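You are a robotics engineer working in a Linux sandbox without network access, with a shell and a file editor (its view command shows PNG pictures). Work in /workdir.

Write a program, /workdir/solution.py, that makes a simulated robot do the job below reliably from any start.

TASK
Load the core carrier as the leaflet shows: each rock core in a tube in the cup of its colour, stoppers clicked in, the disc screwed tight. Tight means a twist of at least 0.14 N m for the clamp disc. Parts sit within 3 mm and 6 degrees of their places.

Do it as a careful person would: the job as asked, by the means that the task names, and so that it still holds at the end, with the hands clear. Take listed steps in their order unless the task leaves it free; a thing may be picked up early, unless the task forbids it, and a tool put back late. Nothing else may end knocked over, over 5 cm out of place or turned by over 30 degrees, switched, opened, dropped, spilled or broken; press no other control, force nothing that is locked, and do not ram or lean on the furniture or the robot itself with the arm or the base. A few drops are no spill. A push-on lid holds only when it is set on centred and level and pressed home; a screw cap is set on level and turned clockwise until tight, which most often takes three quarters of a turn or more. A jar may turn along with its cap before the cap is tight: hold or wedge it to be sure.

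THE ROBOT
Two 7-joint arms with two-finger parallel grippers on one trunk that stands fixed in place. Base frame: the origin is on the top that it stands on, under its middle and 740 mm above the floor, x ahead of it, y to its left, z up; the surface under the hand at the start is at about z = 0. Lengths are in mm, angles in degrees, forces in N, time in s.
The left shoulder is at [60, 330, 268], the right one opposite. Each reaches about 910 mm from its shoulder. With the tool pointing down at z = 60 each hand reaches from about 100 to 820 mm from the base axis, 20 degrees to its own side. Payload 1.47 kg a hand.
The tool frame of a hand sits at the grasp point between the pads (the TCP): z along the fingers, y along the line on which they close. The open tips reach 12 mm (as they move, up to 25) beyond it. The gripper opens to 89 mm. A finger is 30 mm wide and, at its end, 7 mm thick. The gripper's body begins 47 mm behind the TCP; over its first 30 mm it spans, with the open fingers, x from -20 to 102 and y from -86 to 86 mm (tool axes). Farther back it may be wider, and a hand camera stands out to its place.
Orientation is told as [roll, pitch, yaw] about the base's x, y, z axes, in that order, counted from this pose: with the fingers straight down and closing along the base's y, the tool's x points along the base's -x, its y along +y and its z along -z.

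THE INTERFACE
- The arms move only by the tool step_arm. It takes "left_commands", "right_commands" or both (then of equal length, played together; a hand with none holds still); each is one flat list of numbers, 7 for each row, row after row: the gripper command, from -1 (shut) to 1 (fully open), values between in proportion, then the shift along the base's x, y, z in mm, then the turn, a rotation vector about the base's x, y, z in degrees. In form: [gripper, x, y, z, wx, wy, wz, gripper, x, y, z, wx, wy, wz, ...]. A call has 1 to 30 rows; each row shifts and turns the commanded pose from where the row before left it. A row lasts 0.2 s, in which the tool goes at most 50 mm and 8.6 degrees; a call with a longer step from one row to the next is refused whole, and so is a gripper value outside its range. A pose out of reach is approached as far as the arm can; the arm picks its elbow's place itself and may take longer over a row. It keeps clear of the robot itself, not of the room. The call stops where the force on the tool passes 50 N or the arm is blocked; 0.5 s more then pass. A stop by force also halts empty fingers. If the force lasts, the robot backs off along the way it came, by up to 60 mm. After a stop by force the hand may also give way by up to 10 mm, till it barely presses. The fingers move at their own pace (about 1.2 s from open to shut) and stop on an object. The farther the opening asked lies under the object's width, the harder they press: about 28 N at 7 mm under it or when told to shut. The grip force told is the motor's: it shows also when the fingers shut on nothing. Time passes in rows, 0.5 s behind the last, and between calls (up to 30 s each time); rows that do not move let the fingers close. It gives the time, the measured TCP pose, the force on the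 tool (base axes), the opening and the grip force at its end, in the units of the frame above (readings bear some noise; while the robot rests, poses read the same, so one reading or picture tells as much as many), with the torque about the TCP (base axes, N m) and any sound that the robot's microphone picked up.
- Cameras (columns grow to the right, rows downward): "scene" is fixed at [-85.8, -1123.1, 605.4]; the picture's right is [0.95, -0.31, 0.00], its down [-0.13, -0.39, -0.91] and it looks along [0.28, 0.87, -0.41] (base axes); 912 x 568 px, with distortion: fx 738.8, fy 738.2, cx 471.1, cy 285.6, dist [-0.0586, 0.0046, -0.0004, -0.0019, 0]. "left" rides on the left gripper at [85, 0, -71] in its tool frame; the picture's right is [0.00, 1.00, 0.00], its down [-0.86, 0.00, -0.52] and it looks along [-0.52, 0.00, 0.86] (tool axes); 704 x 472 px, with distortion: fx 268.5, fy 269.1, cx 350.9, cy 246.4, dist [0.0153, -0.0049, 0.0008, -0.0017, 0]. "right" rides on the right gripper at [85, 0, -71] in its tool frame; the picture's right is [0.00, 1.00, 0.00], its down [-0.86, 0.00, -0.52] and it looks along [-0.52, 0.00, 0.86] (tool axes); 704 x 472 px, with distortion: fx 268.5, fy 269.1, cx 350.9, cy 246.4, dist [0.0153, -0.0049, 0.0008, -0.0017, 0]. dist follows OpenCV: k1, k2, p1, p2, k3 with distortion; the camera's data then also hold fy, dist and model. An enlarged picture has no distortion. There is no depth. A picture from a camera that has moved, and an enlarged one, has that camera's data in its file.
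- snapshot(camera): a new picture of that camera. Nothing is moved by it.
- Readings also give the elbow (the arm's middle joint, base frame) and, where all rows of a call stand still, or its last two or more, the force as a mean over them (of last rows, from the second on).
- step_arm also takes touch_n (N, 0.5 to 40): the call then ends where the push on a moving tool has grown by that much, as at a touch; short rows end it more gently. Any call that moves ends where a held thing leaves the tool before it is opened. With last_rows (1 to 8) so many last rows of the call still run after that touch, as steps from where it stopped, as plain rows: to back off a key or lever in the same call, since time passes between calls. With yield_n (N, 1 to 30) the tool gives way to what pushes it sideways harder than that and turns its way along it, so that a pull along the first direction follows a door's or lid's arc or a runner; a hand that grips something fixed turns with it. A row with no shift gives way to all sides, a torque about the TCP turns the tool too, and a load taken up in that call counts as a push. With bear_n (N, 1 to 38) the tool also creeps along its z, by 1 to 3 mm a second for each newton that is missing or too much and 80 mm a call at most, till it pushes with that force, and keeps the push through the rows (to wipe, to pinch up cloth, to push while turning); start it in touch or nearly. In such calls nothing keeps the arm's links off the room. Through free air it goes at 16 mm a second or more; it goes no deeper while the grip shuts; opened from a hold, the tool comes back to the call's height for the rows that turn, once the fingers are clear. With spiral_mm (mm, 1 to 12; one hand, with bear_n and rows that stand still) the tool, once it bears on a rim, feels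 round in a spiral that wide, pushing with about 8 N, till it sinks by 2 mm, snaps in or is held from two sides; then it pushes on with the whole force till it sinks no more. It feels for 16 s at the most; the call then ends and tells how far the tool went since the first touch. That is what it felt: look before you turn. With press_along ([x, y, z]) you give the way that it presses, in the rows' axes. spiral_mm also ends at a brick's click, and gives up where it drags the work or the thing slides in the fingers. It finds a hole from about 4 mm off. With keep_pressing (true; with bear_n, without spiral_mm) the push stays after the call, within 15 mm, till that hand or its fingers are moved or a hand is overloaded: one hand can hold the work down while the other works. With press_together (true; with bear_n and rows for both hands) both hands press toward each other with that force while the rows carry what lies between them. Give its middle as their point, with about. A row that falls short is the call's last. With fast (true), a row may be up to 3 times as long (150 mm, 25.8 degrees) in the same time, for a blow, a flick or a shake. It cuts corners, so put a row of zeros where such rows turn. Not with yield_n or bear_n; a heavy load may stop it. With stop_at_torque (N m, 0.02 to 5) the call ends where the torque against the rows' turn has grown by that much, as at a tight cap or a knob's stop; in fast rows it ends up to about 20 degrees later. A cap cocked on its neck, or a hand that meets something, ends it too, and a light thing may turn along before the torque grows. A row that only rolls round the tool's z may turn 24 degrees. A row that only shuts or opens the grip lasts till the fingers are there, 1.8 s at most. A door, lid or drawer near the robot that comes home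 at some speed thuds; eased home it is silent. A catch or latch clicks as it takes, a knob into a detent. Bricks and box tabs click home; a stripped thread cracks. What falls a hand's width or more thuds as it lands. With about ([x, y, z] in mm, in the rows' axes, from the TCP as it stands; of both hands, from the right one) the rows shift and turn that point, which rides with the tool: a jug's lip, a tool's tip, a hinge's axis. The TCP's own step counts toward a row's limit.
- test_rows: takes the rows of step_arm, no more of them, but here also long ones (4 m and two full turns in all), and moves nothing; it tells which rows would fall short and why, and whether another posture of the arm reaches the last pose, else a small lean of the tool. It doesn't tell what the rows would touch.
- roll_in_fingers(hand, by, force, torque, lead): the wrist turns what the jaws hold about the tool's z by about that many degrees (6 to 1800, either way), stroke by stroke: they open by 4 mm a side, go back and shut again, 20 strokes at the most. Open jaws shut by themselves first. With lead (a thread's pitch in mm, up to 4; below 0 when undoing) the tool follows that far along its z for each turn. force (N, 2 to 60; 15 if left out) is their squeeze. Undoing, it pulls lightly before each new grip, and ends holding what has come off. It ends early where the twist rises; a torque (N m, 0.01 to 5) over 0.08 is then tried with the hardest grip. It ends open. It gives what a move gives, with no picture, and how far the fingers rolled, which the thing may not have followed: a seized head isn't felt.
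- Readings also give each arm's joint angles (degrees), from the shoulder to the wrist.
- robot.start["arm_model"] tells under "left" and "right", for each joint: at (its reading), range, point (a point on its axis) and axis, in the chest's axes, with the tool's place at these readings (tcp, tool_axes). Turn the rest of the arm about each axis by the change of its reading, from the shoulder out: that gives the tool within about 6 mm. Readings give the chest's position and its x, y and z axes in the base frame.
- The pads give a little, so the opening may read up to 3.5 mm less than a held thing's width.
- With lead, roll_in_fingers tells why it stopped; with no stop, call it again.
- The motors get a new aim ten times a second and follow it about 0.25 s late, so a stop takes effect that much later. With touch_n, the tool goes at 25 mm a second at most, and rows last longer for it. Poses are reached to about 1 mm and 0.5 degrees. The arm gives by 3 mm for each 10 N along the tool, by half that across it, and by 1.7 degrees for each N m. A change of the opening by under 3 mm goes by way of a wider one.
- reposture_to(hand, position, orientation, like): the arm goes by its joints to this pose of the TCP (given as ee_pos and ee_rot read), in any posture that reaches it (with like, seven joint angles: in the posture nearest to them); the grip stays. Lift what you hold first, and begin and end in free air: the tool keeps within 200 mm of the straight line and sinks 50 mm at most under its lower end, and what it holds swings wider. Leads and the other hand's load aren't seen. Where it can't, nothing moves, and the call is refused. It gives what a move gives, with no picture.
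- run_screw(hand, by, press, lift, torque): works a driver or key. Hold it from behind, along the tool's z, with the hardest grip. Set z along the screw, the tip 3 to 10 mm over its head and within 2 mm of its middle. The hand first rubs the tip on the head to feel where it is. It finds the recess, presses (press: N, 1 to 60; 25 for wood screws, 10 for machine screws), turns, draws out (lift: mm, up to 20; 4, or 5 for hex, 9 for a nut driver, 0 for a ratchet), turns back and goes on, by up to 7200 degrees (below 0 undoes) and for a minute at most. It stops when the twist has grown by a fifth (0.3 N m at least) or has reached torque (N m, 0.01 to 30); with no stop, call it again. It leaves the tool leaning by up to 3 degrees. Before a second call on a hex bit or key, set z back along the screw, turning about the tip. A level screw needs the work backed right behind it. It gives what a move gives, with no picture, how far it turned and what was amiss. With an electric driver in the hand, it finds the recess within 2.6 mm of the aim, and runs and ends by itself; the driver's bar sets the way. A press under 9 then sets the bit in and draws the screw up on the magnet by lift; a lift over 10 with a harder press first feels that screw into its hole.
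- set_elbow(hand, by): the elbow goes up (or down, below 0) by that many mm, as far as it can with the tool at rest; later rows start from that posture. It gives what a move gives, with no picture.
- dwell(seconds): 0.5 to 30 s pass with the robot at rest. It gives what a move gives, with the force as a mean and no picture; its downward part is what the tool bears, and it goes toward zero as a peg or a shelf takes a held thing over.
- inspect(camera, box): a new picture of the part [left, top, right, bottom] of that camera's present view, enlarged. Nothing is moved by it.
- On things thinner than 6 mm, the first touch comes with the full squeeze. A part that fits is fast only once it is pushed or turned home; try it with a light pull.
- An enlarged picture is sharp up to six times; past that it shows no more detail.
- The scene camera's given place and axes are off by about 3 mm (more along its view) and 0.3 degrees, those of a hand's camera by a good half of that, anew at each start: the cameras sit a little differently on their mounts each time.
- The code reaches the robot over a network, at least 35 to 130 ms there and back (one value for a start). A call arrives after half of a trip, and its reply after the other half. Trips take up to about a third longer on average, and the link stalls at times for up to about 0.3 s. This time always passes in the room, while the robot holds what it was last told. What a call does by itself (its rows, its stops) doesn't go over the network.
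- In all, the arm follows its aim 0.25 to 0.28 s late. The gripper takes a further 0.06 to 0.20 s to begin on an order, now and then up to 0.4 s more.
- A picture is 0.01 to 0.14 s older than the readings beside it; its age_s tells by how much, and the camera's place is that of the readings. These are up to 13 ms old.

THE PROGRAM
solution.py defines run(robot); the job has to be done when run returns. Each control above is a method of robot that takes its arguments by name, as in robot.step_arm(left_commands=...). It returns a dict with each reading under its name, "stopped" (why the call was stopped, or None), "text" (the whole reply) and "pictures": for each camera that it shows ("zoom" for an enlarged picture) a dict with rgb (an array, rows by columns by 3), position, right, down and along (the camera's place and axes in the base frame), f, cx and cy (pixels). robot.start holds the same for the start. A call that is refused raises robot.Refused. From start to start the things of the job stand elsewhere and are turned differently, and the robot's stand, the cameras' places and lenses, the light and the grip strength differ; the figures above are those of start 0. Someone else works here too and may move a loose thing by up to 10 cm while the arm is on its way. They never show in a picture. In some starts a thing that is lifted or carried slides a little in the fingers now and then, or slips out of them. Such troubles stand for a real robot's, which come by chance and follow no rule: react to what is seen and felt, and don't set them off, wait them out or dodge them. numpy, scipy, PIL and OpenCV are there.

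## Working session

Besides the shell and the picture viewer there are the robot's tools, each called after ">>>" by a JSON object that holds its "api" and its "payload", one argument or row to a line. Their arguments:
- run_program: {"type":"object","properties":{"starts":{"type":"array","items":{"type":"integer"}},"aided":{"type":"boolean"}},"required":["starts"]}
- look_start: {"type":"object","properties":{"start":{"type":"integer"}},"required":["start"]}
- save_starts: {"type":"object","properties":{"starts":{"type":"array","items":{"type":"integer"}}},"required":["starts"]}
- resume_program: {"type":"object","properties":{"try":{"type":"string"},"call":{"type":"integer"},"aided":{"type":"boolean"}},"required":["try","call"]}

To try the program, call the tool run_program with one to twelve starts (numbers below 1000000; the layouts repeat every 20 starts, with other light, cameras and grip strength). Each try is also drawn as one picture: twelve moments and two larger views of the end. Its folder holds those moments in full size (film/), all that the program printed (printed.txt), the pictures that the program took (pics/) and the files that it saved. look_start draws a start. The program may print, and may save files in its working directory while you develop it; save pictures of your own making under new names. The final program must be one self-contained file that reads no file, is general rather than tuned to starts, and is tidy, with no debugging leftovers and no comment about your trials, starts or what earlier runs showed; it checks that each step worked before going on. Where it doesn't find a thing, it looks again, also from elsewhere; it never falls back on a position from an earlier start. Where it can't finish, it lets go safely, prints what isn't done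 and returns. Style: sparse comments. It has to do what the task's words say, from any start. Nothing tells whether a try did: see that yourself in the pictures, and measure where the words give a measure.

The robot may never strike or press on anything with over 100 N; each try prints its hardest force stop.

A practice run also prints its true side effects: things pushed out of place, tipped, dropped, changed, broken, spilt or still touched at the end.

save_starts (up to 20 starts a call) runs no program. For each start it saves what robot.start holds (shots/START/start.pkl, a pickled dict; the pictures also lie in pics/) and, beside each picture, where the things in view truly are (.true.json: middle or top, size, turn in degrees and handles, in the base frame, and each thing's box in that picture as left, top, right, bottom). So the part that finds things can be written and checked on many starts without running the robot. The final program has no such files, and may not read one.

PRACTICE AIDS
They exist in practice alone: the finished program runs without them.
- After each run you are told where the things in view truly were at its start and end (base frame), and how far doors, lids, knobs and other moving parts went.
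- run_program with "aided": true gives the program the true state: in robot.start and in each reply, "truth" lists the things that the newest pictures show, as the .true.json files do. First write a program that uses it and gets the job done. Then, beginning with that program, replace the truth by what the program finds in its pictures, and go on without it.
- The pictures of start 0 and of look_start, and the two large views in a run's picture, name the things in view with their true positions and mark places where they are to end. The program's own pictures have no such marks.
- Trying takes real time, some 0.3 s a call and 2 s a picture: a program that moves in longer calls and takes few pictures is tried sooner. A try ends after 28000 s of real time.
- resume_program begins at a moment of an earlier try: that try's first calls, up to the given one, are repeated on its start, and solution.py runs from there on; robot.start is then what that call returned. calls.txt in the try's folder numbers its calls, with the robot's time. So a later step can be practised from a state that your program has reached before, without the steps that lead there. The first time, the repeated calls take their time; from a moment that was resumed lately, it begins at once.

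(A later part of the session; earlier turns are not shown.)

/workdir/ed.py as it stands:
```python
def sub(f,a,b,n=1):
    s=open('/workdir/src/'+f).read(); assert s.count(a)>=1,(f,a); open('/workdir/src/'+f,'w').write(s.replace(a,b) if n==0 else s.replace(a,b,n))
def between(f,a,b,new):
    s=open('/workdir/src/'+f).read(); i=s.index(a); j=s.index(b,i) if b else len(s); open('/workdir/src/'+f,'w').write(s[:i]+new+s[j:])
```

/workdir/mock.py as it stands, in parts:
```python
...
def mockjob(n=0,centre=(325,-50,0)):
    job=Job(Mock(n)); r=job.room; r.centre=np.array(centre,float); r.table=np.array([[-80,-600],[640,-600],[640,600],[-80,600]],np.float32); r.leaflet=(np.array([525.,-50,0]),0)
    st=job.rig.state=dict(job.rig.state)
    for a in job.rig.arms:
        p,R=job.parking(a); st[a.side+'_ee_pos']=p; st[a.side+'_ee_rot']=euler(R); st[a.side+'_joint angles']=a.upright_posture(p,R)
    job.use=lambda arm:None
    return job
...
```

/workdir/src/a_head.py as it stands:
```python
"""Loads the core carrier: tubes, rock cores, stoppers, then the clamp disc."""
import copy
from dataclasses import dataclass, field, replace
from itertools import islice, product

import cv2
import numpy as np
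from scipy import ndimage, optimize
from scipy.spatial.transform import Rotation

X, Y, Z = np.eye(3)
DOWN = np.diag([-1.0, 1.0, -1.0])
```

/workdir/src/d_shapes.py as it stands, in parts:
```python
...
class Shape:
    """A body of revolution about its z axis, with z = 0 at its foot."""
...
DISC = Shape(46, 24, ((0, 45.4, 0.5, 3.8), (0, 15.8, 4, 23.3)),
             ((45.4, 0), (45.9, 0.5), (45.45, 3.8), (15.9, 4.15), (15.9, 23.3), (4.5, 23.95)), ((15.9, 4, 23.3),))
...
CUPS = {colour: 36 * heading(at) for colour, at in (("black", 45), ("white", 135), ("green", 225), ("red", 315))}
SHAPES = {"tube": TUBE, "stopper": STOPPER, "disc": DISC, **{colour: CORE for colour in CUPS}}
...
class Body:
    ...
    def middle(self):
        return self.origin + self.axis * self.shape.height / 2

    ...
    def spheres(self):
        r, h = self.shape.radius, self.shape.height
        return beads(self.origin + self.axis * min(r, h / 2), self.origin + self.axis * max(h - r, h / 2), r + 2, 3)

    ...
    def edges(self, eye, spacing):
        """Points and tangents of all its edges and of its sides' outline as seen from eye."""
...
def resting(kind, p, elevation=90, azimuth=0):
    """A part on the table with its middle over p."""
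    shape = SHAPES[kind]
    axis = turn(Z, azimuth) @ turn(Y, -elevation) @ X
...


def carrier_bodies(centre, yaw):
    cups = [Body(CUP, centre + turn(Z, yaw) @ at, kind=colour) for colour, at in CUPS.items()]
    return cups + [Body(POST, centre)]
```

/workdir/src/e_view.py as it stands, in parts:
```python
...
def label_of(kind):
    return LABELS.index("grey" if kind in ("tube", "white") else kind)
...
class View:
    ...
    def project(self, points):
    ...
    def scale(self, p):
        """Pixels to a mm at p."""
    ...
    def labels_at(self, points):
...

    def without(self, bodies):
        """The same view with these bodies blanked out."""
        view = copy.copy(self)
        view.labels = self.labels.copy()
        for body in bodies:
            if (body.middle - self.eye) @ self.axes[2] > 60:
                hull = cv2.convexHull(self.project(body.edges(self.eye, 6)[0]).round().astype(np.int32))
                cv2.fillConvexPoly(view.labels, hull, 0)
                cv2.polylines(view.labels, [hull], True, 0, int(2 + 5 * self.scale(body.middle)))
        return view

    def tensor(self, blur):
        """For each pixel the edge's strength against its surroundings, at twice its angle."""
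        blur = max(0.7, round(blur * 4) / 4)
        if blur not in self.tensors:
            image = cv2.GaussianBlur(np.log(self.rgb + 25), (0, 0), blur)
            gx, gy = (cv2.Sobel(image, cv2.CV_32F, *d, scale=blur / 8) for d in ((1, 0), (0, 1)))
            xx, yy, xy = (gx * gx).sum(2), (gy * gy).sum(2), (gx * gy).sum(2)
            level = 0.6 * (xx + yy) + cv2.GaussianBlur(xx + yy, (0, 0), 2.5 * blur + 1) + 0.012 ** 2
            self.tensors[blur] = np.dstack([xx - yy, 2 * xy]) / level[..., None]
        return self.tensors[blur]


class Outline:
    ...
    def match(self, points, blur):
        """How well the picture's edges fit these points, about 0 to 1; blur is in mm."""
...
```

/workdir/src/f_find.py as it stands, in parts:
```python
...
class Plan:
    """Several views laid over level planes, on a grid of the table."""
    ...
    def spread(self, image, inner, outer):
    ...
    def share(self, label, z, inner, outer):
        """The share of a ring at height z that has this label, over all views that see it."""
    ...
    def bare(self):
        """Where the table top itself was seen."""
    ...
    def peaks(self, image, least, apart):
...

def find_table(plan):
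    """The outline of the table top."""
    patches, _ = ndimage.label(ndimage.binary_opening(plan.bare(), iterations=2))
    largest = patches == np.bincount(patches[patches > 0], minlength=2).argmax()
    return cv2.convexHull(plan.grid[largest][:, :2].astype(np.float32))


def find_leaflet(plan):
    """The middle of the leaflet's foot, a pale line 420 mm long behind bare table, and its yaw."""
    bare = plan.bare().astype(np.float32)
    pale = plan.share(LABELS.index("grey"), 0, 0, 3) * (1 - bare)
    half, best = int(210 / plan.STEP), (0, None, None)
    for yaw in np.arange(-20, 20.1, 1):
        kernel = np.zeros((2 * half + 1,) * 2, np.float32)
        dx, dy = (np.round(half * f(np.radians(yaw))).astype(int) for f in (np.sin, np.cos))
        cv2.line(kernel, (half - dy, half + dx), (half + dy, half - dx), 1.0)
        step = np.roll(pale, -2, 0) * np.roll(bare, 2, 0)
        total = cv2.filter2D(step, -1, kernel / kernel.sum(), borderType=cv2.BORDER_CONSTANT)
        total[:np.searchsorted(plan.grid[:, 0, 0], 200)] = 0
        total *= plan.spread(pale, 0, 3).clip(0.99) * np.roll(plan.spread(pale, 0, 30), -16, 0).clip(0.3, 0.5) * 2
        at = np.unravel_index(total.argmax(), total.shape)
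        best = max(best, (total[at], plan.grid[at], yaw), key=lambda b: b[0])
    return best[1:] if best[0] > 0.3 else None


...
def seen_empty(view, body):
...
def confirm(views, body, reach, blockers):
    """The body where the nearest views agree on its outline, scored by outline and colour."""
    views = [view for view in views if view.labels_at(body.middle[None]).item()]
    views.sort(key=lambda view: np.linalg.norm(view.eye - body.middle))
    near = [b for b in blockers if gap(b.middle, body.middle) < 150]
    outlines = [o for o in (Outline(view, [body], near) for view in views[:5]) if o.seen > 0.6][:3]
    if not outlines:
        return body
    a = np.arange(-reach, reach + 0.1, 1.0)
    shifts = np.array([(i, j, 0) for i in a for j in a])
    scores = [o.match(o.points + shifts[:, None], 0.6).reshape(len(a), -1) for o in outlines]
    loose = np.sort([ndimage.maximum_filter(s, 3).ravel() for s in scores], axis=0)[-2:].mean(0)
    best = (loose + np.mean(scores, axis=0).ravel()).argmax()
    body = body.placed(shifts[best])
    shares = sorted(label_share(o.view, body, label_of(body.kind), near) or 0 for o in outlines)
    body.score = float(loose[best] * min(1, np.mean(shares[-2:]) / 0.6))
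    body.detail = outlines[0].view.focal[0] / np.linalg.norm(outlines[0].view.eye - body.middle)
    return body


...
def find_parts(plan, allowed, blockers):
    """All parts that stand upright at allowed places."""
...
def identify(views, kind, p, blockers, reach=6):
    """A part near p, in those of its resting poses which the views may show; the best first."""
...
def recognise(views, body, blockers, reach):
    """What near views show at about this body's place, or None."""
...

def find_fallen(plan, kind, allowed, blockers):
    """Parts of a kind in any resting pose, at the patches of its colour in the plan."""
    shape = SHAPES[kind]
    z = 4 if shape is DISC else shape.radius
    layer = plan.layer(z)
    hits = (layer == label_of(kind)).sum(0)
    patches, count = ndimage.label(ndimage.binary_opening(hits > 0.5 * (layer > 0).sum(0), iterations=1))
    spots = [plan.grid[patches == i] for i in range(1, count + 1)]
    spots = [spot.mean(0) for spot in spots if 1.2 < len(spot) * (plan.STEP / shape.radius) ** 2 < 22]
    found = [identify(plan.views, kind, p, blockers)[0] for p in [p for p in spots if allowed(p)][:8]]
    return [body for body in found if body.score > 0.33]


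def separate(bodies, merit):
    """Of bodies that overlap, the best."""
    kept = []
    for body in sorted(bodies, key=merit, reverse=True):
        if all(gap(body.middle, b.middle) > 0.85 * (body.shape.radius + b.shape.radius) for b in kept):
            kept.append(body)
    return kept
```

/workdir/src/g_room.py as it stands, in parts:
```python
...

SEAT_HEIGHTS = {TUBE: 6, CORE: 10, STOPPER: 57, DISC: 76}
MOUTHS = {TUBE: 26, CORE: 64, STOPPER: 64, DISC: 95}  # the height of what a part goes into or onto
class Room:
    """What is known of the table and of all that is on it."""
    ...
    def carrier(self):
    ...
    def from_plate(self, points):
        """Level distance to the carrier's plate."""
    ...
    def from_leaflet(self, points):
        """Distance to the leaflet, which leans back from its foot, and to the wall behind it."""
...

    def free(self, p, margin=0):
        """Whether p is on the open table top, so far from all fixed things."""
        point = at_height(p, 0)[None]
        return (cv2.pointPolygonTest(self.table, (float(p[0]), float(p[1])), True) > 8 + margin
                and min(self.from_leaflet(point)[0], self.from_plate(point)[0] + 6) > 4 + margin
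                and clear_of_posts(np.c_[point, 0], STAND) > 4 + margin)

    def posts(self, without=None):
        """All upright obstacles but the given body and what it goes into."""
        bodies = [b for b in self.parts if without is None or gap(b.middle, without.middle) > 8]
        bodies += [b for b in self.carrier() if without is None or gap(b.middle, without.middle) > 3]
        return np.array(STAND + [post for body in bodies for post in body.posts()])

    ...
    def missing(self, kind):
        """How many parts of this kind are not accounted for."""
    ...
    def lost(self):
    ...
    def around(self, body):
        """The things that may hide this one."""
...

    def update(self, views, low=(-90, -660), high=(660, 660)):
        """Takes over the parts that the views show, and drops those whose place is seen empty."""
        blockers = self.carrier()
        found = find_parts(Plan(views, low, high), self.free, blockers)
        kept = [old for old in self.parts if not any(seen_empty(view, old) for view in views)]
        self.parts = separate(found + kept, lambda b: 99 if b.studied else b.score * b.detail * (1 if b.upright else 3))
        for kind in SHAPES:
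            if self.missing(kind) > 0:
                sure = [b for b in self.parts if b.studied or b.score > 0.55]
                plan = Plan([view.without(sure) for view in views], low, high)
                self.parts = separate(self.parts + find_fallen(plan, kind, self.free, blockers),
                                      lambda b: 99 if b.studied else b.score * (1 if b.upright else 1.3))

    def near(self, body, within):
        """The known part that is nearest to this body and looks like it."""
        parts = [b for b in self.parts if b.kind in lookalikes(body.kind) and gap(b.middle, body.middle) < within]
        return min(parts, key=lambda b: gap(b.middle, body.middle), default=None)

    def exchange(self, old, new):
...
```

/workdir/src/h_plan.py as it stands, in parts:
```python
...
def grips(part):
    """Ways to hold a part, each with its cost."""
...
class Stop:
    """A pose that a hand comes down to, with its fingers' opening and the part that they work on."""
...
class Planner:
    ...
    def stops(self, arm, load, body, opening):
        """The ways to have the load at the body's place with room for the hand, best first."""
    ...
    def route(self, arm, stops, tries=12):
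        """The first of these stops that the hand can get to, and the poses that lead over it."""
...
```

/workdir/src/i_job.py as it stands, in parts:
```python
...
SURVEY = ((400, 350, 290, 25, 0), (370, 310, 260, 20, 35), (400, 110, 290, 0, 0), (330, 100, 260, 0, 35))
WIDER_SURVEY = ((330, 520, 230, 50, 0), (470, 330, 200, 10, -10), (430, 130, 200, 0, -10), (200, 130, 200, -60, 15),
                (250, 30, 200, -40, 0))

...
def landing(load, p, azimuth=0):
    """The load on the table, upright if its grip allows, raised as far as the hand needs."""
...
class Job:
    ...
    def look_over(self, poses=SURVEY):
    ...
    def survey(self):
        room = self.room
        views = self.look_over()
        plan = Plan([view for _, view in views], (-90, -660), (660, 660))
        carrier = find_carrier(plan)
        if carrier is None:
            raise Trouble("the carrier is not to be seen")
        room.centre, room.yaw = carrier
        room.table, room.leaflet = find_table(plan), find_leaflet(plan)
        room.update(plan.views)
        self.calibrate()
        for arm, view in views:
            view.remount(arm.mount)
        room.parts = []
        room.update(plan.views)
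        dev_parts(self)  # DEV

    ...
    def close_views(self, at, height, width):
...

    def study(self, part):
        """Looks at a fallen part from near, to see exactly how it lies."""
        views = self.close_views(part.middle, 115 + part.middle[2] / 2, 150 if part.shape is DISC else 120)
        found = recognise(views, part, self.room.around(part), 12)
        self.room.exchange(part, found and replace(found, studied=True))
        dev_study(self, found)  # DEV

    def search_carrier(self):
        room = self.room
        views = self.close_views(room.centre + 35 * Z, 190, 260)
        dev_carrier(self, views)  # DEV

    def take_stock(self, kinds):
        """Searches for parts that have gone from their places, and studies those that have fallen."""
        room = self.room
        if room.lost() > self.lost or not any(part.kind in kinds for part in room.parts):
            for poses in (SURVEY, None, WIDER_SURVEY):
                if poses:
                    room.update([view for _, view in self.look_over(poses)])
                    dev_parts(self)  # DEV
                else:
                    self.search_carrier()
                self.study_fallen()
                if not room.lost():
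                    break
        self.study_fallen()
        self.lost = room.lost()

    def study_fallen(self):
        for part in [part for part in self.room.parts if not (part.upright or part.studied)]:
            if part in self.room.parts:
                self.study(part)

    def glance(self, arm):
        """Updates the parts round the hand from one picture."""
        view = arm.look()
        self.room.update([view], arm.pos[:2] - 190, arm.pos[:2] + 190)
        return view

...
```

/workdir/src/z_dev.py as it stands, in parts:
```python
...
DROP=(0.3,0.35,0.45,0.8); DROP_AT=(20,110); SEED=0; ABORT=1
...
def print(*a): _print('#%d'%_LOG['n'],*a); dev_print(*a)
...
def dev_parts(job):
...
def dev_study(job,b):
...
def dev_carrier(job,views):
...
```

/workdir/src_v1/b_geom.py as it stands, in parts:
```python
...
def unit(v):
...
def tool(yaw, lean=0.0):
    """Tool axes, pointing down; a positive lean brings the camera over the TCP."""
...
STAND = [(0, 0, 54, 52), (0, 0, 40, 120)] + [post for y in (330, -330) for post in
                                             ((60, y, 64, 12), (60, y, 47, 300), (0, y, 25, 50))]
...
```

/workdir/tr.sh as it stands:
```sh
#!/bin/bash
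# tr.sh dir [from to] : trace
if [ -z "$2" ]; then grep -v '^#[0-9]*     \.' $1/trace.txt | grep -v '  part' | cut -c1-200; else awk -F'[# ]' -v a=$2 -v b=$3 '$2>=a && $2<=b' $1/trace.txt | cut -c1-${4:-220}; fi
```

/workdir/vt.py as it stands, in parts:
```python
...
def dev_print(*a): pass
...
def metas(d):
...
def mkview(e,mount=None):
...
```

View /workdir/pics/z.png

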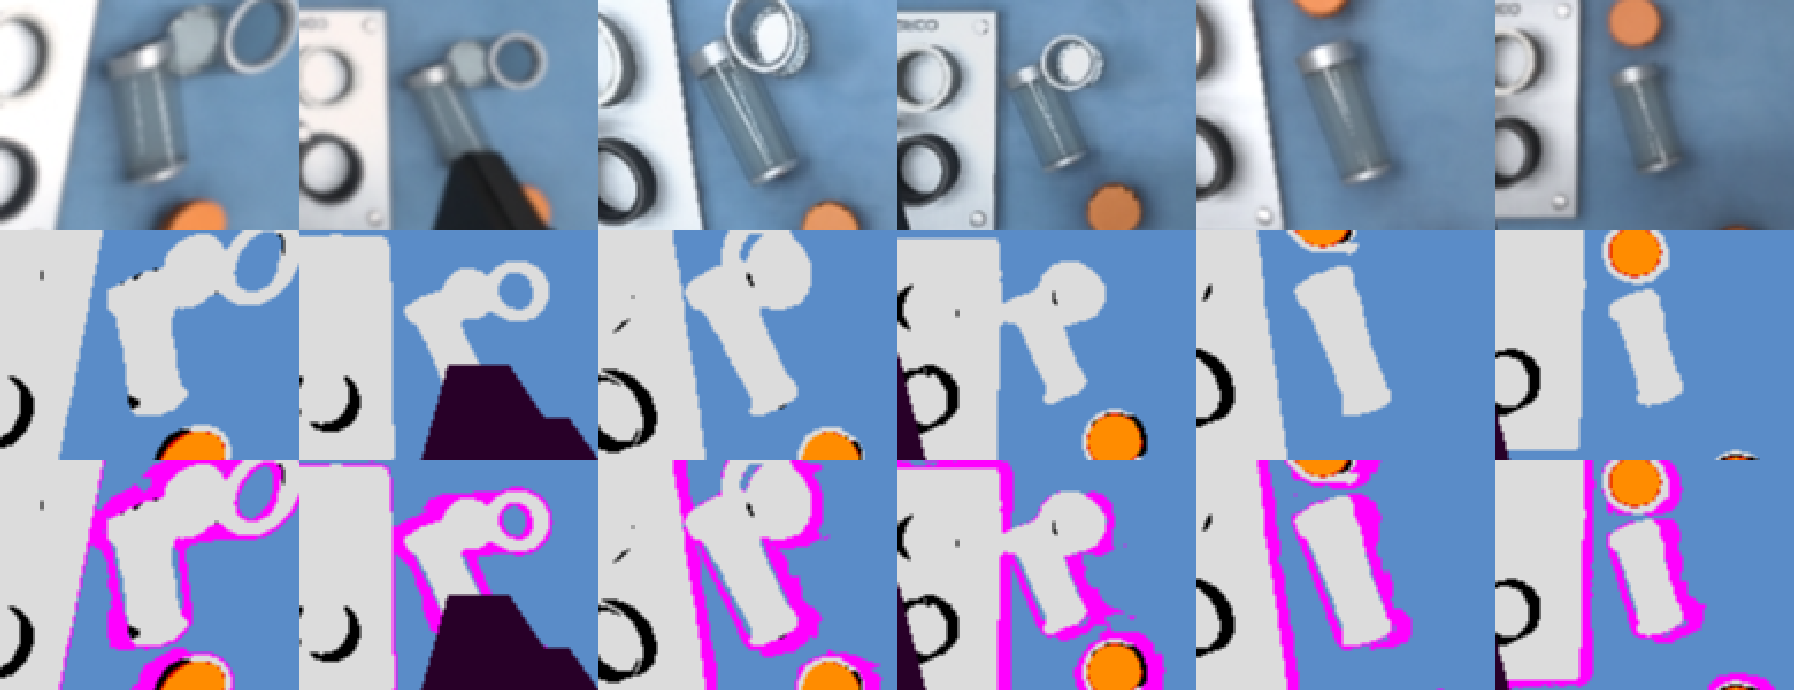

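```bash
cd /workdir && python - <<'E'
from ed import *
between('g_room.py','    def free(self','    def posts','''    def free(self, points, margin=0):
        """Whether points lie on the open table top, so far from all fixed things."""
        flat = np.reshape(points, (-1, 3)) * [1, 1, 0]
        stand = np.array(STAND)
        space = np.min([-(flat[:, :2] @ self.table[:, :2].T + self.table[:, 2]).max(1) - 4, self.from_leaflet(flat),
                        self.from_plate(flat) + 4,
                        (np.linalg.norm(flat[:, None, :2] - stand[:, :2], axis=2) - stand[:, 2]).min(1)], axis=0)
        return (space > 4 + margin).reshape(np.shape(points)[:-1])

''')
sub('a_head.py','from scipy.spatial.transform','from scipy.spatial import ConvexHull\nfrom scipy.spatial.transform')
between('f_find.py','def find_table','def find_leaflet','''def find_table(plan):
    """The lines [a, b, c] that bound the table top, where a x + b y + c < 0."""
    patches, _ = ndimage.label(ndimage.binary_opening(plan.bare(), iterations=2))
    largest = patches == np.bincount(patches[patches > 0], minlength=2).argmax()
    return ConvexHull(plan.grid[largest][:, :2]).equations


''')
between('f_find.py','def find_fallen','def separate','''def find_fallen(plan, kind, allowed, blockers):
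    """Parts of a kind in any resting pose, at the patches of its colour in the plan."""
    shape = SHAPES[kind]
    patches = (plan.share(label_of(kind), 4 if shape is DISC else shape.radius, 0, 3) > 0.6) & allowed(plan.grid)
    spots = plan.peaks(plan.spread(patches, 0, 1.3 * shape.radius) * plan.spread(patches, 0, 30) ** 0.5, 0.1, 40)
    found = [identify(plan.views, kind, p, blockers, 5 + shape.height // 4)[0] for p in spots[:8]]
    dev_print("fallen", kind, [(b.middle.round().tolist(), round(b.tilt), round(b.score, 2)) for b in found])  # DEV
    return [body for body in found if body.score > 0.3 and allowed(body.middle)]


''')
sub('f_find.py','a = np.arange(-reach, reach + 0.1, 1.0)','a = np.linspace(-reach, reach, 2 * min(reach, 13) + 1)')
between('e_view.py','    def without(self','    def tensor','''    def without(self, bodies):
        """The same view with these bodies blanked out."""
        view = copy.copy(self)
        view.labels = self.labels.copy()
        for body in bodies:
            if (body.middle - self.eye) @ self.axes[2] > 60:
                hull = cv2.convexHull(self.project(body.edges(self.eye, 6)[0]).round().astype(np.int32))
                cv2.fillConvexPoly(view.labels, hull, 0)
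                cv2.polylines(view.labels, [hull], True, 0, int(2 + 3 * self.scale(body.middle)))
        return view

''')
sub('g_room.py','view.without(sure) for','view.without(sure + blockers) for')
sub('f_find.py','''    views = [view for view in views if view.labels_at(body.middle[None]).item()]
''','''    views = [view for view in views if view.labels_at(body.spheres()[:, :3]).any()]
''')
s=open('mock.py').read().replace("np.array([[-80,-600],[640,-600],[640,600],[-80,600]],np.float32)","ConvexHull([[-80,-600],[640,-600],[640,600],[-80,600]]).equations"); open('mock.py','w').write(s)
E
cat >> vt.py <<'E'
def room_at(d,n):
    """Room as the trace had it at call n (carrier, filled, parts from the truth-free log)."""
    import re
    J=metas(d); r=Room([]); V=[mkview(e) for e in J[:8]]
    r.table=find_table(Plan(V,(-90,-660),(660,660)))
    for l in open(d+'/trace.txt'):
        m=re.match(r'#(\d+) room \[(.*?)\] (\S+) (.*)',l)
        if m:
            r.centre=np.array([float(x) for x in m[2].split()]); r.yaw=float(m[3]); r.leaflet=eval(m[4],{'array':np.array,'np':np}); break
    return r,J
E
cat > t11.py <<'E'
from vt import *
import vt
vt.dev_print=print
d=sys.argv[1]; a,b=int(sys.argv[2]),int(sys.argv[3]); r,J=room_at(d,a); r.filled=dict(zip(CUPS,map(int,sys.argv[4])))
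V=[mkview(e) for e in J if a<=e['n']<=b and not e['zoom']]; t=time.time(); r.update(V); print(len(V),time.time()-t,r.lost())
for p in r.parts:
    if not p.upright or p.score<0.55: print(p.kind,p.middle,p.axis,round(p.score,2))
E
python t11.py runs/014_start65 95 137 0000; python t11.py runs/012_start62 149 193 0000;  python t11.py runs/012_start61 387 431 2323
```

```text
fallen tube [([-54.0, 381.0, 14.0], 90, 0.24), ([-56.0, -383.0, 14.0], 90, 0.39), ([320.0, 45.0, 14.0], 90, 0.31), ([-89.0, 444.0, 14.0], 90, 0.26), ([-89.0, 502.0, 14.0], 90, 0.14), ([-89.0, 509.0, 14.0], 90, 0.15), ([-89.0, 521.0, 14.0], 90, 0.15), ([420.0, 303.0, 29.0], 0, 0.53)]
8 7.878650426864624 0
tube [420.  302.5  29. ] [0. 0. 1.] 0.53
tube [ -56.5  -383.35   13.95] [ 0.39 -0.92  0.  ] 0.39
tube [320.    45.42  13.95] [-0.92 -0.39  0.  ] 0.31
fallen tube [([-47.0, 379.0, 14.0], 90, 0.22), ([-41.0, -378.0, 14.0], 90, 0.23), ([331.0, 55.0, 14.0], 90, 0.39), ([165.0, -42.0, 14.0], 90, 0.41), ([-88.0, -608.0, 14.0], 90, 0.18), ([-88.0, -581.0, 14.0], 90, 0.15), ([-88.0, -568.0, 14.0], 90, 0.15), ([-88.0, -569.0, 14.0], 90, 0.14)]
8 7.658310413360596 0
tube [164.96 -41.92  13.95] [-0.84  0.54  0.  ] 0.41
tube [331.46  55.    13.95] [-0.96 -0.29  0.  ] 0.39
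8 1.535736083984375 0all:853: RuntimeWarning: invalid value encountered in sqrt
all:853: RuntimeWarning: invalid value encountered in sqrt
```

```bash
cd /workdir && python - <<'E'
from ed import *
between('f_find.py','def find_fallen','def separate','''def find_fallen(plan, kind, allowed, blockers):
    """What may be a part of this kind in any resting pose, at the patches of its colour in the plan."""
    shape = SHAPES[kind]
    patches = (plan.share(label_of(kind), 4 if shape is DISC else shape.radius, 0, 3) > 0.6) & allowed(plan.grid)
    spots = plan.peaks(plan.spread(patches, 0, 1.3 * shape.radius) + plan.spread(patches, 0, 30), 0.3, 40)
    found = [identify(plan.views, kind, p, blockers, 5 + shape.height // 4)[0] for p in spots[:8]]
    dev_print("fallen", kind, [(b.middle.round().tolist(), round(b.tilt), round(b.score, 2)) for b in found])  # DEV
    return [body for body in separate(found, lambda b: b.score) if body.score > 0.2][:4]


''')
sub('e_view.py','''            if (body.middle - self.eye) @ self.axes[2] > 60:
                hull = cv2.convexHull(self.project(body.edges(self.eye, 6)[0]).round().astype(np.int32))
                cv2.fillConvexPoly(view.labels, hull, 0)
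                cv2.polylines(view.labels, [hull], True, 0, int(2 + 3 * self.scale(body.middle)))
''','''            points = body.edges(self.eye, 6)[0]
            points = points[unit(points - self.eye) @ self.axes[2] > 0.4]
            if len(points) > 2:
                hull = cv2.convexHull(self.project(points).round().astype(np.int32))
                cv2.fillConvexPoly(view.labels, hull, 0)
                cv2.polylines(view.labels, [hull], True, 0, int(2 + 3 * min(self.scale(body.origin), 6)))
''')
sub('d_shapes.py','''def carrier_bodies''','''def stand_bodies():
    """The robot's mast foot and columns, which hide the table behind them."""
    posts = [(0, 0, 54, 52), (0, 0, 42, 130), (60, 330, 66, 300), (60, -330, 66, 300)]
    return [Body(Shape(r, top, ((0, r, 0, top),), ((r, 0), (r, top)), ((r, 0, top),)), np.array([x, y, 0.0]))
            for x, y, r, top in posts]


def carrier_bodies''')
between('g_room.py','    def update(self','    def near(','''    def update(self, views, low=FIELD[0], high=FIELD[1]):
        """Takes over the upright parts that the views show, and drops those whose place is seen empty."""
        found = find_parts(Plan(views, low, high), self.free, self.carrier())
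        kept = [old for old in self.parts if not any(seen_empty(view, old) for view in views)]
        self.parts = separate(found + kept, lambda b: 99 if b.studied else b.score * b.detail)

    def suspects(self, views):
        """What the views show that may be a missing part."""
        known = [b for b in self.parts if b.studied or b.score > 0.5] + self.carrier() + stand_bodies()
        plan = Plan([view.without(known) for view in views], *FIELD)
        return [b for kind in SHAPES if self.missing(kind) > 0 for b in find_fallen(plan, kind, self.free, self.carrier())]

''')
sub('g_room.py','SEAT_HEIGHTS =','FIELD = (-90, -660), (660, 660)\nSEAT_HEIGHTS =')
sub('i_job.py','(-90, -660), (660, 660))','*FIELD)')
between('i_job.py','    def study(self','    def glance','''    def study(self, part):
        """Looks at a fallen part from near, to see exactly how it lies."""
        views = self.close_views(part.middle, 115 + part.middle[2] / 2, 150 if part.shape is DISC else 120)
        found = recognise(views, part, self.room.around(part), 12)
        self.room.exchange(part, found and replace(found, studied=True))
        dev_study(self, found)  # DEV

    def search_table(self, poses):
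        room = self.room
        views = [view for _, view in self.look_over(poses)]
        if poses is SURVEY:
            room.parts = [part for part in room.parts if part.studied]
        room.update(views)
        dev_parts(self)  # DEV
        for suspect in room.suspects(views):
            if room.missing(suspect.kind) > 0:
                self.study(suspect)

    def search_carrier(self):
        room = self.room
        views = self.close_views(room.centre + 35 * Z, 190, 260)
        dev_carrier(self, views)  # DEV

    def take_stock(self, kinds):
        """Searches for parts that have gone from their places, and studies those that have fallen."""
        room = self.room
        for part in [part for part in room.parts if not (part.upright or part.studied)]:
            self.study(part)
        if room.lost() > self.lost or not any(part.kind in kinds for part in room.parts):
            self.search_table(SURVEY)
            if room.lost():
                self.search_carrier()
            if room.lost():
                self.search_table(WIDER_SURVEY)
        self.lost = room.lost()

''')
sub('i_job.py','''((330, 520, 230, 50, 0), (470, 330, 200, 10, -10), (430, 130, 200, 0, -10), (200, 130, 200, -60, 15),
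                (250, 30, 200, -40, 0))''','''((150, 640, 230, 90, 20), (330, 520, 230, 50, 0), (420, 330, 200, 10, -10), (400, 100, 200, -10, -10),
                (230, 110, 220, -50, 10))''')
E
cat > t11.py <<'E'
from vt import *
import vt
vt.dev_print=print
d=sys.argv[1]; a,b=int(sys.argv[2]),int(sys.argv[3]); r,J=room_at(d,a); r.filled=dict(zip(CUPS,map(int,sys.argv[4])))
V=[mkview(e) for e in J if a<=e['n']<=b and not e['zoom']]; t=time.time(); r.update(V); S=r.suspects(V); print(len(V),time.time()-t,r.lost(),len(S))
for p in r.parts:
    if not p.upright or p.score<0.55: print(p.kind,p.middle,p.axis,round(p.score,2))
E
python t11.py runs/014_start65 95 137 0000; python t11.py runs/012_start62 149 193 0000;  python t11.py runs/012_start61 387 431 2323; python - <<'E'
from mock import *
job=mockjob()
for arm in job.rig.arms:
  for foot in (445,525):
    job.room.leaflet=(np.array([foot,0,0.]),0)
    print(arm.side,foot,[job.planner.route(arm,[Stop((np.array([x,arm.sign*y,z],float),tool(arm.sign*yaw,lean)),89)]) is not None for x,y,z,yaw,lean in SURVEY+WIDER_SURVEY])
E
grep -h "room \[" runs/01[234]*/trace.txt | sed 's/.*(array//' | sort -u | head -20
```

```text
fallen tube [([320.0, 45.0, 14.0], 90, 0.31), ([-42.0, 356.0, 14.0], 90, 0.19), ([-41.0, -343.0, 14.0], 90, 0.19), ([-89.0, 493.0, 14.0], 90, 0.14), ([-89.0, 508.0, 14.0], 90, 0.15), ([-89.0, 509.0, 14.0], 90, 0.16), ([-89.0, 566.0, 14.0], 90, 0.15), ([-70.0, 637.0, 14.0], 90, 0.12)]
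8 6.215775012969971 1 1
tube [420.  302.5  29. ] [0. 0. 1.] 0.53
fallen tube [([331.0, 55.0, 14.0], 90, 0.39), ([165.0, -42.0, 14.0], 90, 0.41), ([-25.0, 328.0, 14.0], 90, 0.16), ([-27.0, -327.0, 14.0], 90, 0.17), ([-88.0, -608.0, 14.0], 90, 0.18), ([-88.0, -581.0, 14.0], 90, 0.15), ([-88.0, -568.0, 14.0], 90, 0.15), ([-88.0, -569.0, 14.0], 90, 0.14)]
8 6.845371246337891 2 2
8 1.5512704849243164 0 0
left 445 [True, True, True, True, True, True, False, True, False]
left 525 [True, True, True, True, True, True, False, True, False]
right 445 [True, True, True, True, True, True, False, True, False]
right 525 [True, True, True, True, True, True, False, True, False]
([ 415., -175.,    0.]), np.float64(1.0))
([ 515. , -122.5,    0. ]), np.float64(-3.0))
([440.,  40.,   0.]), np.float64(-3.0))
([447.5, -32.5,   0. ]), np.float64(-3.0))
([470., -50.,   0.]), np.float64(0.0))
([475. ,  57.5,   0. ]), np.float64(0.0))
([510. , -17.5,   0. ]), np.float64(1.0))
([517.5,  60. ,   0. ]), np.float64(2.0))
([517.5, -10. ,   0. ]), np.float64(1.0))
([520.,  60.,   0.]), np.float64(3.0))
([522.5, -50. ,   0. ]), np.float64(0.0))
([525., -50.,   0.]), np.float64(0.0))
```

```bash
cd /workdir && python - <<'E'
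from ed import *
sub('i_job.py','(420, 330, 200, 10, -10)','(400, 330, 210, 30, -10)')
sub('i_job.py','(230, 110, 220, -50, 10)','(230, 110, 220, -25, 10)')
E
python - <<'E'
from mock import *
job=mockjob()
for arm in job.rig.arms:
  for foot in (415,):
    job.room.leaflet=(np.array([foot,0,0.]),0)
    print(arm.side,foot,[job.planner.route(arm,[Stop((np.array([x,arm.sign*y,z],float),tool(arm.sign*yaw,lean)),89)]) is not None for x,y,z,yaw,lean in SURVEY+WIDER_SURVEY])
E
sed -i 's/^DROP=.*/DROP=(0.3,0.35,0.45,0.8); DROP_AT=(10,100); SEED=1; ABORT=1/' src/z_dev.py; ./build.sh
```

```text
left 415 [True, True, True, True, True, True, True, True, False]
right 415 [True, True, True, True, True, True, True, True, False]
1685 solution.py
```

>>> {"api": "run_program", "payload": {
  "starts": [66,67],
  "aided": true
}}

```text
start 66: the program ran to its end; ended at 621 s after 463 calls; force stops 0; side effects: none; picture: runs/015_start66/film.png
truly, at the start (base frame, mm): core tube middle [355.0, 247.0, 29.0], turned -64.0 degrees; red rock core middle [333.0, -278.0, 22.0], turned 99.0 degrees; black rock core middle [344.0, -157.0, 22.0], turned 4.0 degrees; core tube middle [455.0, 151.0, 29.0], turned -51.0 degrees; white rock core middle [356.0, -47.0, 22.0], turned -177.0 degrees; core tube middle [464.0, 298.0, 29.0], turned -71.0 degrees; green rock core middle [404.0, -94.0, 22.0], turned -22.0 degrees; tube stopper middle [201.0, 88.0, 10.0], turned -132.0 degrees; tube stopper middle [382.0, 166.0, 10.0], turned -126.0 degrees; tube stopper middle [324.0, 128.0, 10.0], turned 66.0 degrees; tube stopper middle [405.0, 84.0, 10.0], turned 57.0 degrees; clamp disc middle [168.0, -134.0, 12.0], turned -162.0 degrees; core carrier leaflet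 middle [610.0, 64.0, 133.0], turned -88.0 degrees
truly, at the end (base frame, mm): core tube middle [299.0, 76.0, 35.0], turned -90.0 degrees; red rock core middle [333.0, -278.0, 22.0], turned 99.0 degrees; core tube middle [299.0, 24.0, 35.0], turned -20.0 degrees; black rock core middle [350.0, 76.0, 32.0], turned 21.0 degrees; core tube middle [350.0, 24.0, 35.0], turned -60.0 degrees; white rock core middle [327.0, 66.0, 46.0], turned -161.0 degrees; core tube middle [351.0, 76.0, 35.0], turned -44.0 degrees; green rock core middle [404.0, -94.0, 22.0], turned -22.0 degrees; tube stopper middle [201.0, 88.0, 10.0], turned -132.0 degrees; tube stopper middle [382.0, 166.0, 10.0], turned -126.0 degrees; tube stopper middle [309.0, 176.0, 10.0], turned 66.0 degrees; tube stopper middle [405.0, 84.0, 10.0], turned 57.0 degrees; clamp disc middle [168.0, -134.0, 12.0], turned -162.0 degrees; core carrier leaflet middle [610.0, 64.0, 133.0], turned -88.0 degrees
#218 TROUBLE DEV dropped white 0 before
#261 PARTS {'white': 1}
#279 STUDY nothing
#295 STUDY nothing
#298 STUDY nothing
#301 STUDY nothing
#318 CARRIER SEARCH ['white']
#367 the left hand finds no way
#367 PARTS {'white': 1}
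#385 STUDY nothing
#400 STUDY nothing
#415 STUDY nothing
#430 STUDY nothing
#463 Not finished: dev abort
#463 END {'black': 2, 'white': 1, 'green': 1, 'red': 1} False 621.3 cpu 101

start 67: the program ran to its end; ended at 1192 s after 902 calls; force stops 0; side effects: none; picture: runs/015_start67/film.png
truly, at the start (base frame, mm): core tube middle [353.0, 171.0, 29.0], turned 84.0 degrees; red rock core middle [54.0, -144.0, 22.0], turned -60.0 degrees; core tube middle [337.0, 90.0, 29.0], turned 85.0 degrees; black rock core middle [259.0, -139.0, 22.0], turned -29.0 degrees; core tube middle [182.0, 332.0, 29.0], turned 74.0 degrees; white rock core middle [155.0, 78.0, 22.0], turned -155.0 degrees; core tube middle [385.0, 248.0, 29.0], turned -22.0 degrees; green rock core middle [153.0, -154.0, 22.0], turned 156.0 degrees; tube stopper middle [307.0, 415.0, 10.0], turned -123.0 degrees; tube stopper middle [262.0, 214.0, 10.0], turned 170.0 degrees; tube stopper middle [212.0, 94.0, 10.0], turned -107.0 degrees; tube stopper middle [149.0, -77.0, 10.0], turned 75.0 degrees; clamp disc middle [233.0, -307.0, 12.0], turned -162.0 degrees; core carrier leaflet middle [540.0, -36.0, 133.0], turned -92.0 degrees
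truly, at the end (base frame, mm): core tube middle [159.0, 0.0, 14.0], turned 30.0 degrees; red rock core middle [54.0, -144.0, 22.0], turned -60.0 degrees; core tube middle [250.0, -26.0, 35.0], turned 84.0 degrees; black rock core middle [259.0, -139.0, 22.0], turned -29.0 degrees; core tube middle [300.0, 26.0, 35.0], turned 104.0 degrees; white rock core middle [155.0, 78.0, 22.0], turned -155.0 degrees; core tube middle [249.0, 26.0, 35.0], turned -67.0 degrees; green rock core middle [153.0, -154.0, 22.0], turned 156.0 degrees; tube stopper middle [307.0, 415.0, 10.0], turned -123.0 degrees; tube stopper middle [262.0, 214.0, 10.0], turned 170.0 degrees; tube stopper middle [210.0, 96.0, 10.0], turned -107.0 degrees; tube stopper middle [149.0, -77.0, 10.0], turned 75.0 degrees; clamp disc middle [233.0, -307.0, 12.0], turned -162.0 degrees; core carrier leaflet middle [540.0, -36.0, 133.0], turned -92.0 degrees
#120 TROUBLE the tube slipped out of the fingers
#122 TROUBLE the right hand fell 24 mm short: stopped in row 1 (right hand): the held thing left the tool; the commanded pose is now the measured one
#165 PARTS {'tube': 1}
#183 STUDY tube [308.  99.  14.] tilt 90 0.49 tube err [ 0.1  0.6 -0.1] 90
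#290 TROUBLE DEV dropped tube 75 before
#333 PARTS {'tube': 1}
#351 STUDY tube [351. 247.  14.] tilt 90 0.52 tube err [ 0.1 -0.4 -0.1] 90
#403 TROUBLE DEV dropped tube 77 before
#444 PARTS {'tube': 1}
#461 STUDY tube [170.  28.  13.] tilt 90 0.59 tube err [ 0.2 -0.2 -0.6] 90
#503 STUDY tube [145.  -8.  13.] tilt 90 0.61 tube err [-0.8 -0.1 -0.7] 90
#545 STUDY tube [161.   1.  13.] tilt 90 0.55 tube err [-0.4 -0.1 -0.9] 90
#586 STUDY tube [157.  -2.  14.] tilt 90 0.57 tube err [-0.2 -0.2 -0.1] 90
#627 STUDY tube [158.  -1.  14.] tilt 90 0.54 tube err [-0.5 -0.  -0.1] 90
#669 STUDY tube [158.  -2.  13.] tilt 90 0.61 tube err [-0.3  0.1 -0.9] 90
#710 STUDY tube [159.  -0.  14.] tilt 90 0.55 tube err [-0.4 -0.  -0.1] 90
#752 STUDY tube [159.  -1.  13.] tilt 90 0.6 tube err [-0.9 -0.3 -0.9] 90
#794 STUDY tube [160.   0.  12.] tilt 90 0.54 tube err [-0.6  0.  -1.6] 90
#835 STUDY tube [159.   0.  13.] tilt 90 0.58 tube err [-0.4 -0.6 -0.9] 90
#876 STUDY tube [160.  -0.  13.] tilt 90 0.58 tube err [-0.6 -0.1 -1.1] 90
#902 Not finished: too many tries
#902 END {'black': 1, 'white': 1, 'green': 1, 'red': 0} False 1191.6 cpu 170
```

```bash
cd /workdir && ./tr.sh runs/015_start67 461 490 250 | grep -v '  part' | cut -c1-230; echo; ./tr.sh runs/015_start67 118 123 250
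```

```text
#461 recognise tube [171.46  27.04  13.95] [('tube', 90, 0.53), ('tube', 90, 0.32), ('white', 90, 0.19), ('white', 0, 0.09)]
#461 free 90.00 [170.24  27.85  13.42] 0.59
#461 STUDY tube [170.  28.  13.] tilt 90 0.59 tube err [ 0.2 -0.2 -0.6] 90
#463 option right tube [146.29  11.49  13.42] -47.60 [ 0.94  0.   -0.34] -145.66 False True
#464     . step_a r 23  595.80 [172.2  30.2 100.6] [  -0.3  -20.1 -145.9] F [-0.1  0.   0.3] 88.4 [ 77   6 -10 131  14  61  24]  
#465     . step_a r 1  597.40 [172.3  30.1 100.5] [  -0.3  -20.1 -145.8] F [-0.4 -0.7 -0.7] 37.2 [ 77   6 -10 131  14  61  24]  
#466     . step_a r 1  598.20 [171.1  29.1 102.3] [   0.   -19.7 -145.4] F [ 0.  -0.6 -0.3] 37.2 [ 77   6 -10 131  13  61  24]  
#467     . step_a r 1  599.00 [171.1  29.2 102.3] [   0.   -19.7 -145.5] F [ 1.  -0.7 -0.3] 37.2 [ 77   6 -10 131  13  61  24]  
#469     . step_a r 1  600.40 [171.1  29.2 102.3] [   0.   -19.7 -145.5] F [-0.3 -0.3 -0.4] 37.2 [ 77   6 -10 131  13  61  24]  
#470 hover tube [146.2   11.49  13.42] 0.68 tube err [0.23 0.22 0.54]
#471     . step_a r 9 {'touch_n': 5} 604.00 [173.5  28.8  35. ] [   0.1  -19.9 -145.5] F [-0.6 -0.3 -0.3] 37.2 [ 76  15  -8 133  16  51  20]  
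#472     . step_a r 1  604.80 [171.9  28.9  36.1] [  -0.2  -20.3 -145.9] F [ 0.3 -0.3  0.3] 37.2 [ 75  15  -8 133  17  51  20]  
#473     . step_a r 1  605.70 [172.1  29.   36.1] [  -0.2  -20.3 -145.9] F [-0.9 -0.4  0.4] 37.2 [ 75  15  -8 133  17  51  20]  
#474 down tube [145.81  11.36  13.42] 0.78 tube err [-0.14  0.13  0.67]
#475     . step_a r 1  607.20 [172.1  28.9  36.1] [  -0.2  -20.3 -145.9] F [ 0.1 -0.5  0.6] 27.6 [ 75  15  -8 133  17  51  20]  
#476     . step_a r 1  608.00 [172.1  28.9  36.1] [  -0.2  -20.3 -145.9] F [-0.3 -1.  -0.2] 27.6 [ 75  15  -8 133  17  51  20]  
#479     . step_a r 15  612.10 [157.8   3.4 111. ] [  0.2 -20.2 -60.1] F [ 0.7  0.  -0.2] 27.6 [ 79  -1   2 138 -15  60 -30]  
#480     . step_a r 1  613.00 [159.5   1.9 102. ] [  0.2 -20.2 -60.1] F [ 0.7 -0.6  0. ] 27.6 [ 78   0   2 138 -15  58 -30]  
#481     . step_a r 1  613.80 [159.5   2.1 102.4] [  0.2 -20.2 -60.1] F [-0.2  0.2  0.3] 27.6 [ 78   0   2 138 -15  58 -30]  
#482 held tube was 0.26 near [-0.8   0.    1.24] [0.   0.   0.01] 0.41 far [-0.78  0.    1.22] [0.01 0.   0.01] 0.41
#483     . step_a r 1  615.30 [159.5   2.1 102.3] [  0.2 -20.2 -60.1] F [-0.5  0.5 -0.9] 27.6 [ 78   0   2 138 -15  58 -30]  
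#485     . step_a r 8 {'touch_n': 3} 618.90 [159.1   3.2  41.5] [  0.  -20.5 -60. ] F [ 0.9  0.4 -0.5] 27.6 [ 78   9   2 140 -18  49 -26]  
#486     . step_a r 7 {'touch_n': 2} 621.00 [157.1   1.2  36.2] [  0.  -20.6 -60. ] F [-0.3  0.4 -0.4] 27.6 [ 78  10   3 140 -18  48 -25] stopped in row 7 (right hand): the force on the tool changed by as much as was asked; the co
#487     . step_a r 1  622.60 [157.1   1.2  36.1] [  0.  -20.6 -59.9] F [ 0.1 -0.2 -0.7] 37.8 [ 78  10   3 140 -18  48 -25]  
#489     . step_a r 26  628.60 [159.6  -0.8 124.1] [  0.1   0.2 133. ] F [-0.2 -0.5 -0.9] 37.8 [ 59 -15  14 151   5  44 116]  
#490     . step_a r 1  629.40 [160.   -0.2 122. ] [  0.2   0.2 133.1] F [0.  0.7 0.5] 37.8 [ 59 -15  14 151   5  44 116]  

#120     . step_a r 9  155.80 [299.5  25.  135.9] [   0.     0.2 -120.2] F [0.  0.4 1. ] 3.7 [ 77  -1 -21 134   0  46  -4]  
#120 TROUBLE the tube slipped out of the fingers
#122     . step_a r 2  156.70 [300.   25.1 135.7] [   0.     0.1 -120.2] F [ 0.  -1.   0.1] 0.0 [ 77   0 -21 134   0  47  -4] stopped in row 1 (right hand): the held thing left the tool; the commanded pose is now the measured one 
#122 TROUBLE the right hand fell 24 mm short: stopped in row 1 (right hand): the held thing left the tool; the commanded pose is now the measured one
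```

```bash
cd /workdir && ./tr.sh runs/015_start67 | grep -E 'option|STUDY|TROUB|down tube' | sed -n 1,60p | cut -c1-130 | awk 'NR>4' | head -42
```

```text
#120 TROUBLE the tube slipped out of the fingers
#122 TROUBLE the right hand fell 24 mm short: stopped in row 1 (right hand): the held thing left the tool; the commanded pose is n
#183 STUDY tube [308.  99.  14.] tilt 90 0.49 tube err [ 0.1  0.6 -0.1] 90
#185 option left tube [385.  246.5   0. ] 19.70 [ 0.  0. -1.] -194.98 True True
#196 down tube [385.32 247.7    0.  ] 0.88 tube err [0.38 0.2  0.  ]
#215 option left tube [181.  331.5   0. ] 9.60 [-0.5   0.   -0.87] -179.98 True True
#226 down tube [182.53 332.31   0.  ] 0.60 tube err [ 0.46 -0.31 -0.26]
#247 option left tube [312.29  69.87  13.95] -8.00 [-0.71  0.   -0.71] -261.76 False True
#257 down tube [312.22  69.95  13.95] 0.50 tube err [-0.48 -0.25 -0.41]
#272 option left tube [310. 100.   0.] 19.90 [ 0.  0. -1.] -224.98 True True
#283 down tube [310.56  99.1    0.  ] 0.82 tube err [ 0.33 -0.46  0.  ]
#290 TROUBLE DEV dropped tube 75 before
#351 STUDY tube [351. 247.  14.] tilt 90 0.52 tube err [ 0.1 -0.4 -0.1] 90
#357 option left tube [346.81 217.94  13.95] -3.40 [-0.71  0.   -0.71] 81.44 False True
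#369 down tube [347.44 218.1   13.95] 0.53 tube err [ 0.04 -0.66  0.11]
#386 option left tube [360. 250.   0.] 19.90 [ 0.  0. -1.] -194.98 True True
#397 down tube [360.29 249.54   0.  ] 0.91 tube err [0.4  0.37 0.  ]
#403 TROUBLE DEV dropped tube 77 before
#461 STUDY tube [170.  28.  13.] tilt 90 0.59 tube err [ 0.2 -0.2 -0.6] 90
#463 option right tube [146.29  11.49  13.42] -47.60 [ 0.94  0.   -0.34] -145.66 False True
#474 down tube [145.81  11.36  13.42] 0.78 tube err [-0.14  0.13  0.67]
#503 STUDY tube [145.  -8.  13.] tilt 90 0.61 tube err [-0.8 -0.1 -0.7] 90
#503 option right tube [159.63 -33.24  13.21] -11.00 [-0.64  0.   -0.77] -240.17 False False
#503 option right tube [159.63 -33.24  13.21] -22.90 [-0.64  0.   -0.77] -240.17 False False
#503 option right tube [159.63 -33.24  13.21] -23.10 [-0.57  0.   -0.82] -240.17 False False
#503 option right tube [159.63 -33.24  13.21] -25.70 [ 0.71  0.   -0.71] -60.17 False False
#503 option right tube [159.63 -33.24  13.21] -28.10 [-0.71  0.   -0.71] -240.17 False False
#503 option right tube [159.63 -33.24  13.21] -31.00 [-0.64  0.   -0.77] -240.17 False False
#505 option right tube [159.63 -33.24  13.21] -35.70 [ 1.  0. -0.] -60.17 False True
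#516 down tube [159.36 -33.48  13.21] 0.74 tube err [ 0.24 -0.91  0.68]
#545 STUDY tube [161.   1.  13.] tilt 90 0.55 tube err [-0.4 -0.1 -0.9] 90
#545 option right tube [175.13 -24.21  13.06] -3.40 [ 0.77  0.   -0.64] -60.03 False False
#545 option right tube [175.13 -24.21  13.06] -4.00 [-0.71  0.   -0.71] -240.03 False False
#545 option right tube [175.13 -24.21  13.06] -7.70 [ 0.82  0.   -0.57] -60.03 False False
#545 option right tube [175.13 -24.21  13.06] -9.10 [-0.64  0.   -0.77] -240.03 False False
#545 option right tube [175.13 -24.21  13.06] -14.00 [-0.71  0.   -0.71] -240.03 False False
#545 option right tube [175.13 -24.21  13.06] -14.90 [ 0.82  0.   -0.57] -60.03 False False
#545 option right tube [175.13 -24.21  13.06] -15.10 [ 0.77  0.   -0.64] -60.03 False False
#545 option right tube [175.13 -24.21  13.06] -15.60 [-0.64  0.   -0.77] -240.03 False False
#545 option right tube [175.13 -24.21  13.06] -16.10 [-0.77  0.   -0.64] -240.03 False False
#545 option right tube [175.13 -24.21  13.06] -17.30 [ 0.77  0.   -0.64] -60.03 False False
#545 option right tube [175.13 -24.21  13.06] -17.70 [ 0.71  0.   -0.71] -60.03 False False
```

```bash
cd /workdir && cat > t12.py <<'E'
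from mock import *
job=mockjob(67%20,(275,0,0)); r=job.room; r.leaflet=(np.array([447.,-32,0]),-3); r.filled={'black':1,'white':1,'green':1,'red':0}
others=[('red',54,-144),('black',259,-139),('white',155,78),('green',153,-154),('stopper',307,415),('stopper',262,214),('stopper',210,96),('stopper',149,-77),('disc',233,-307)]
r.parts=[resting(k,np.array([x,y,0.])) for k,x,y in others]
for az in range(0,360,30):
    b=resting('tube',np.array([159.,0,0]),0,az)
    print(az,[(arm.side,round(cost),g.axis[0].round(2),round(s.merit,1),round(landing(g,Z)[1],1)) for g,cost in grips(b) if cost<3 for arm in job.rig.arms for s in job.planner.stops(arm,g,b,43)][:5])
E
python t12.py | sed 's/np.float64//g'
```

```text
0 []
30 [('left', 2, (0.82), (1.5), 0), ('right', 2, (0.82), (1.8), 0), ('left', 2, (-0.82), (1.6), (13.8)), ('right', 2, (-0.82), (-0.6), (13.8))]
60 [('left', 2, (0.82), (-1.5), 0), ('right', 2, (0.82), (1.6), 0), ('left', 2, (-0.82), (0.3), (13.8)), ('right', 2, (-0.82), (-3.0), (13.8))]
90 [('right', 1, (-0.64), (0.2), 0), ('right', 0, (-0.71), (2.9), 0), ('right', 1, (0.77), (7.7), 0), ('right', 1, (-0.77), (3.4), (2.6)), ('right', 2, (0.82), (8.3), 0)]
120 [('right', 1, (-0.64), (0.2), 0), ('right', 0, (-0.71), (5.3), 0), ('right', 1, (0.77), (6.6), 0), ('right', 1, (-0.77), (4.5), (2.6)), ('right', 2, (0.82), (3.4), 0)]
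150 []
180 []
210 []
240 [('left', 1, (-0.64), (4.5), 0), ('left', 0, (-0.71), (6.0), 0), ('left', 1, (0.77), (6.6), 0), ('left', 1, (-0.77), (4.5), (2.6)), ('left', 2, (0.82), (3.4), 0)]
270 [('left', 0, (-0.71), (-0.8), 0), ('left', 1, (-0.77), (3.4), (2.6)), ('left', 2, (-0.82), (3.9), (13.8))]
300 [('left', 2, (0.82), (1.6), 0), ('right', 2, (0.82), (-1.5), 0), ('left', 2, (-0.82), (-3.0), (13.8)), ('right', 2, (-0.82), (0.4), (13.8))]
330 [('left', 2, (0.82), (1.8), 0), ('right', 2, (0.82), (1.5), 0), ('left', 2, (-0.82), (-0.6), (13.8)), ('right', 2, (-0.82), (1.6), (13.8))]
```

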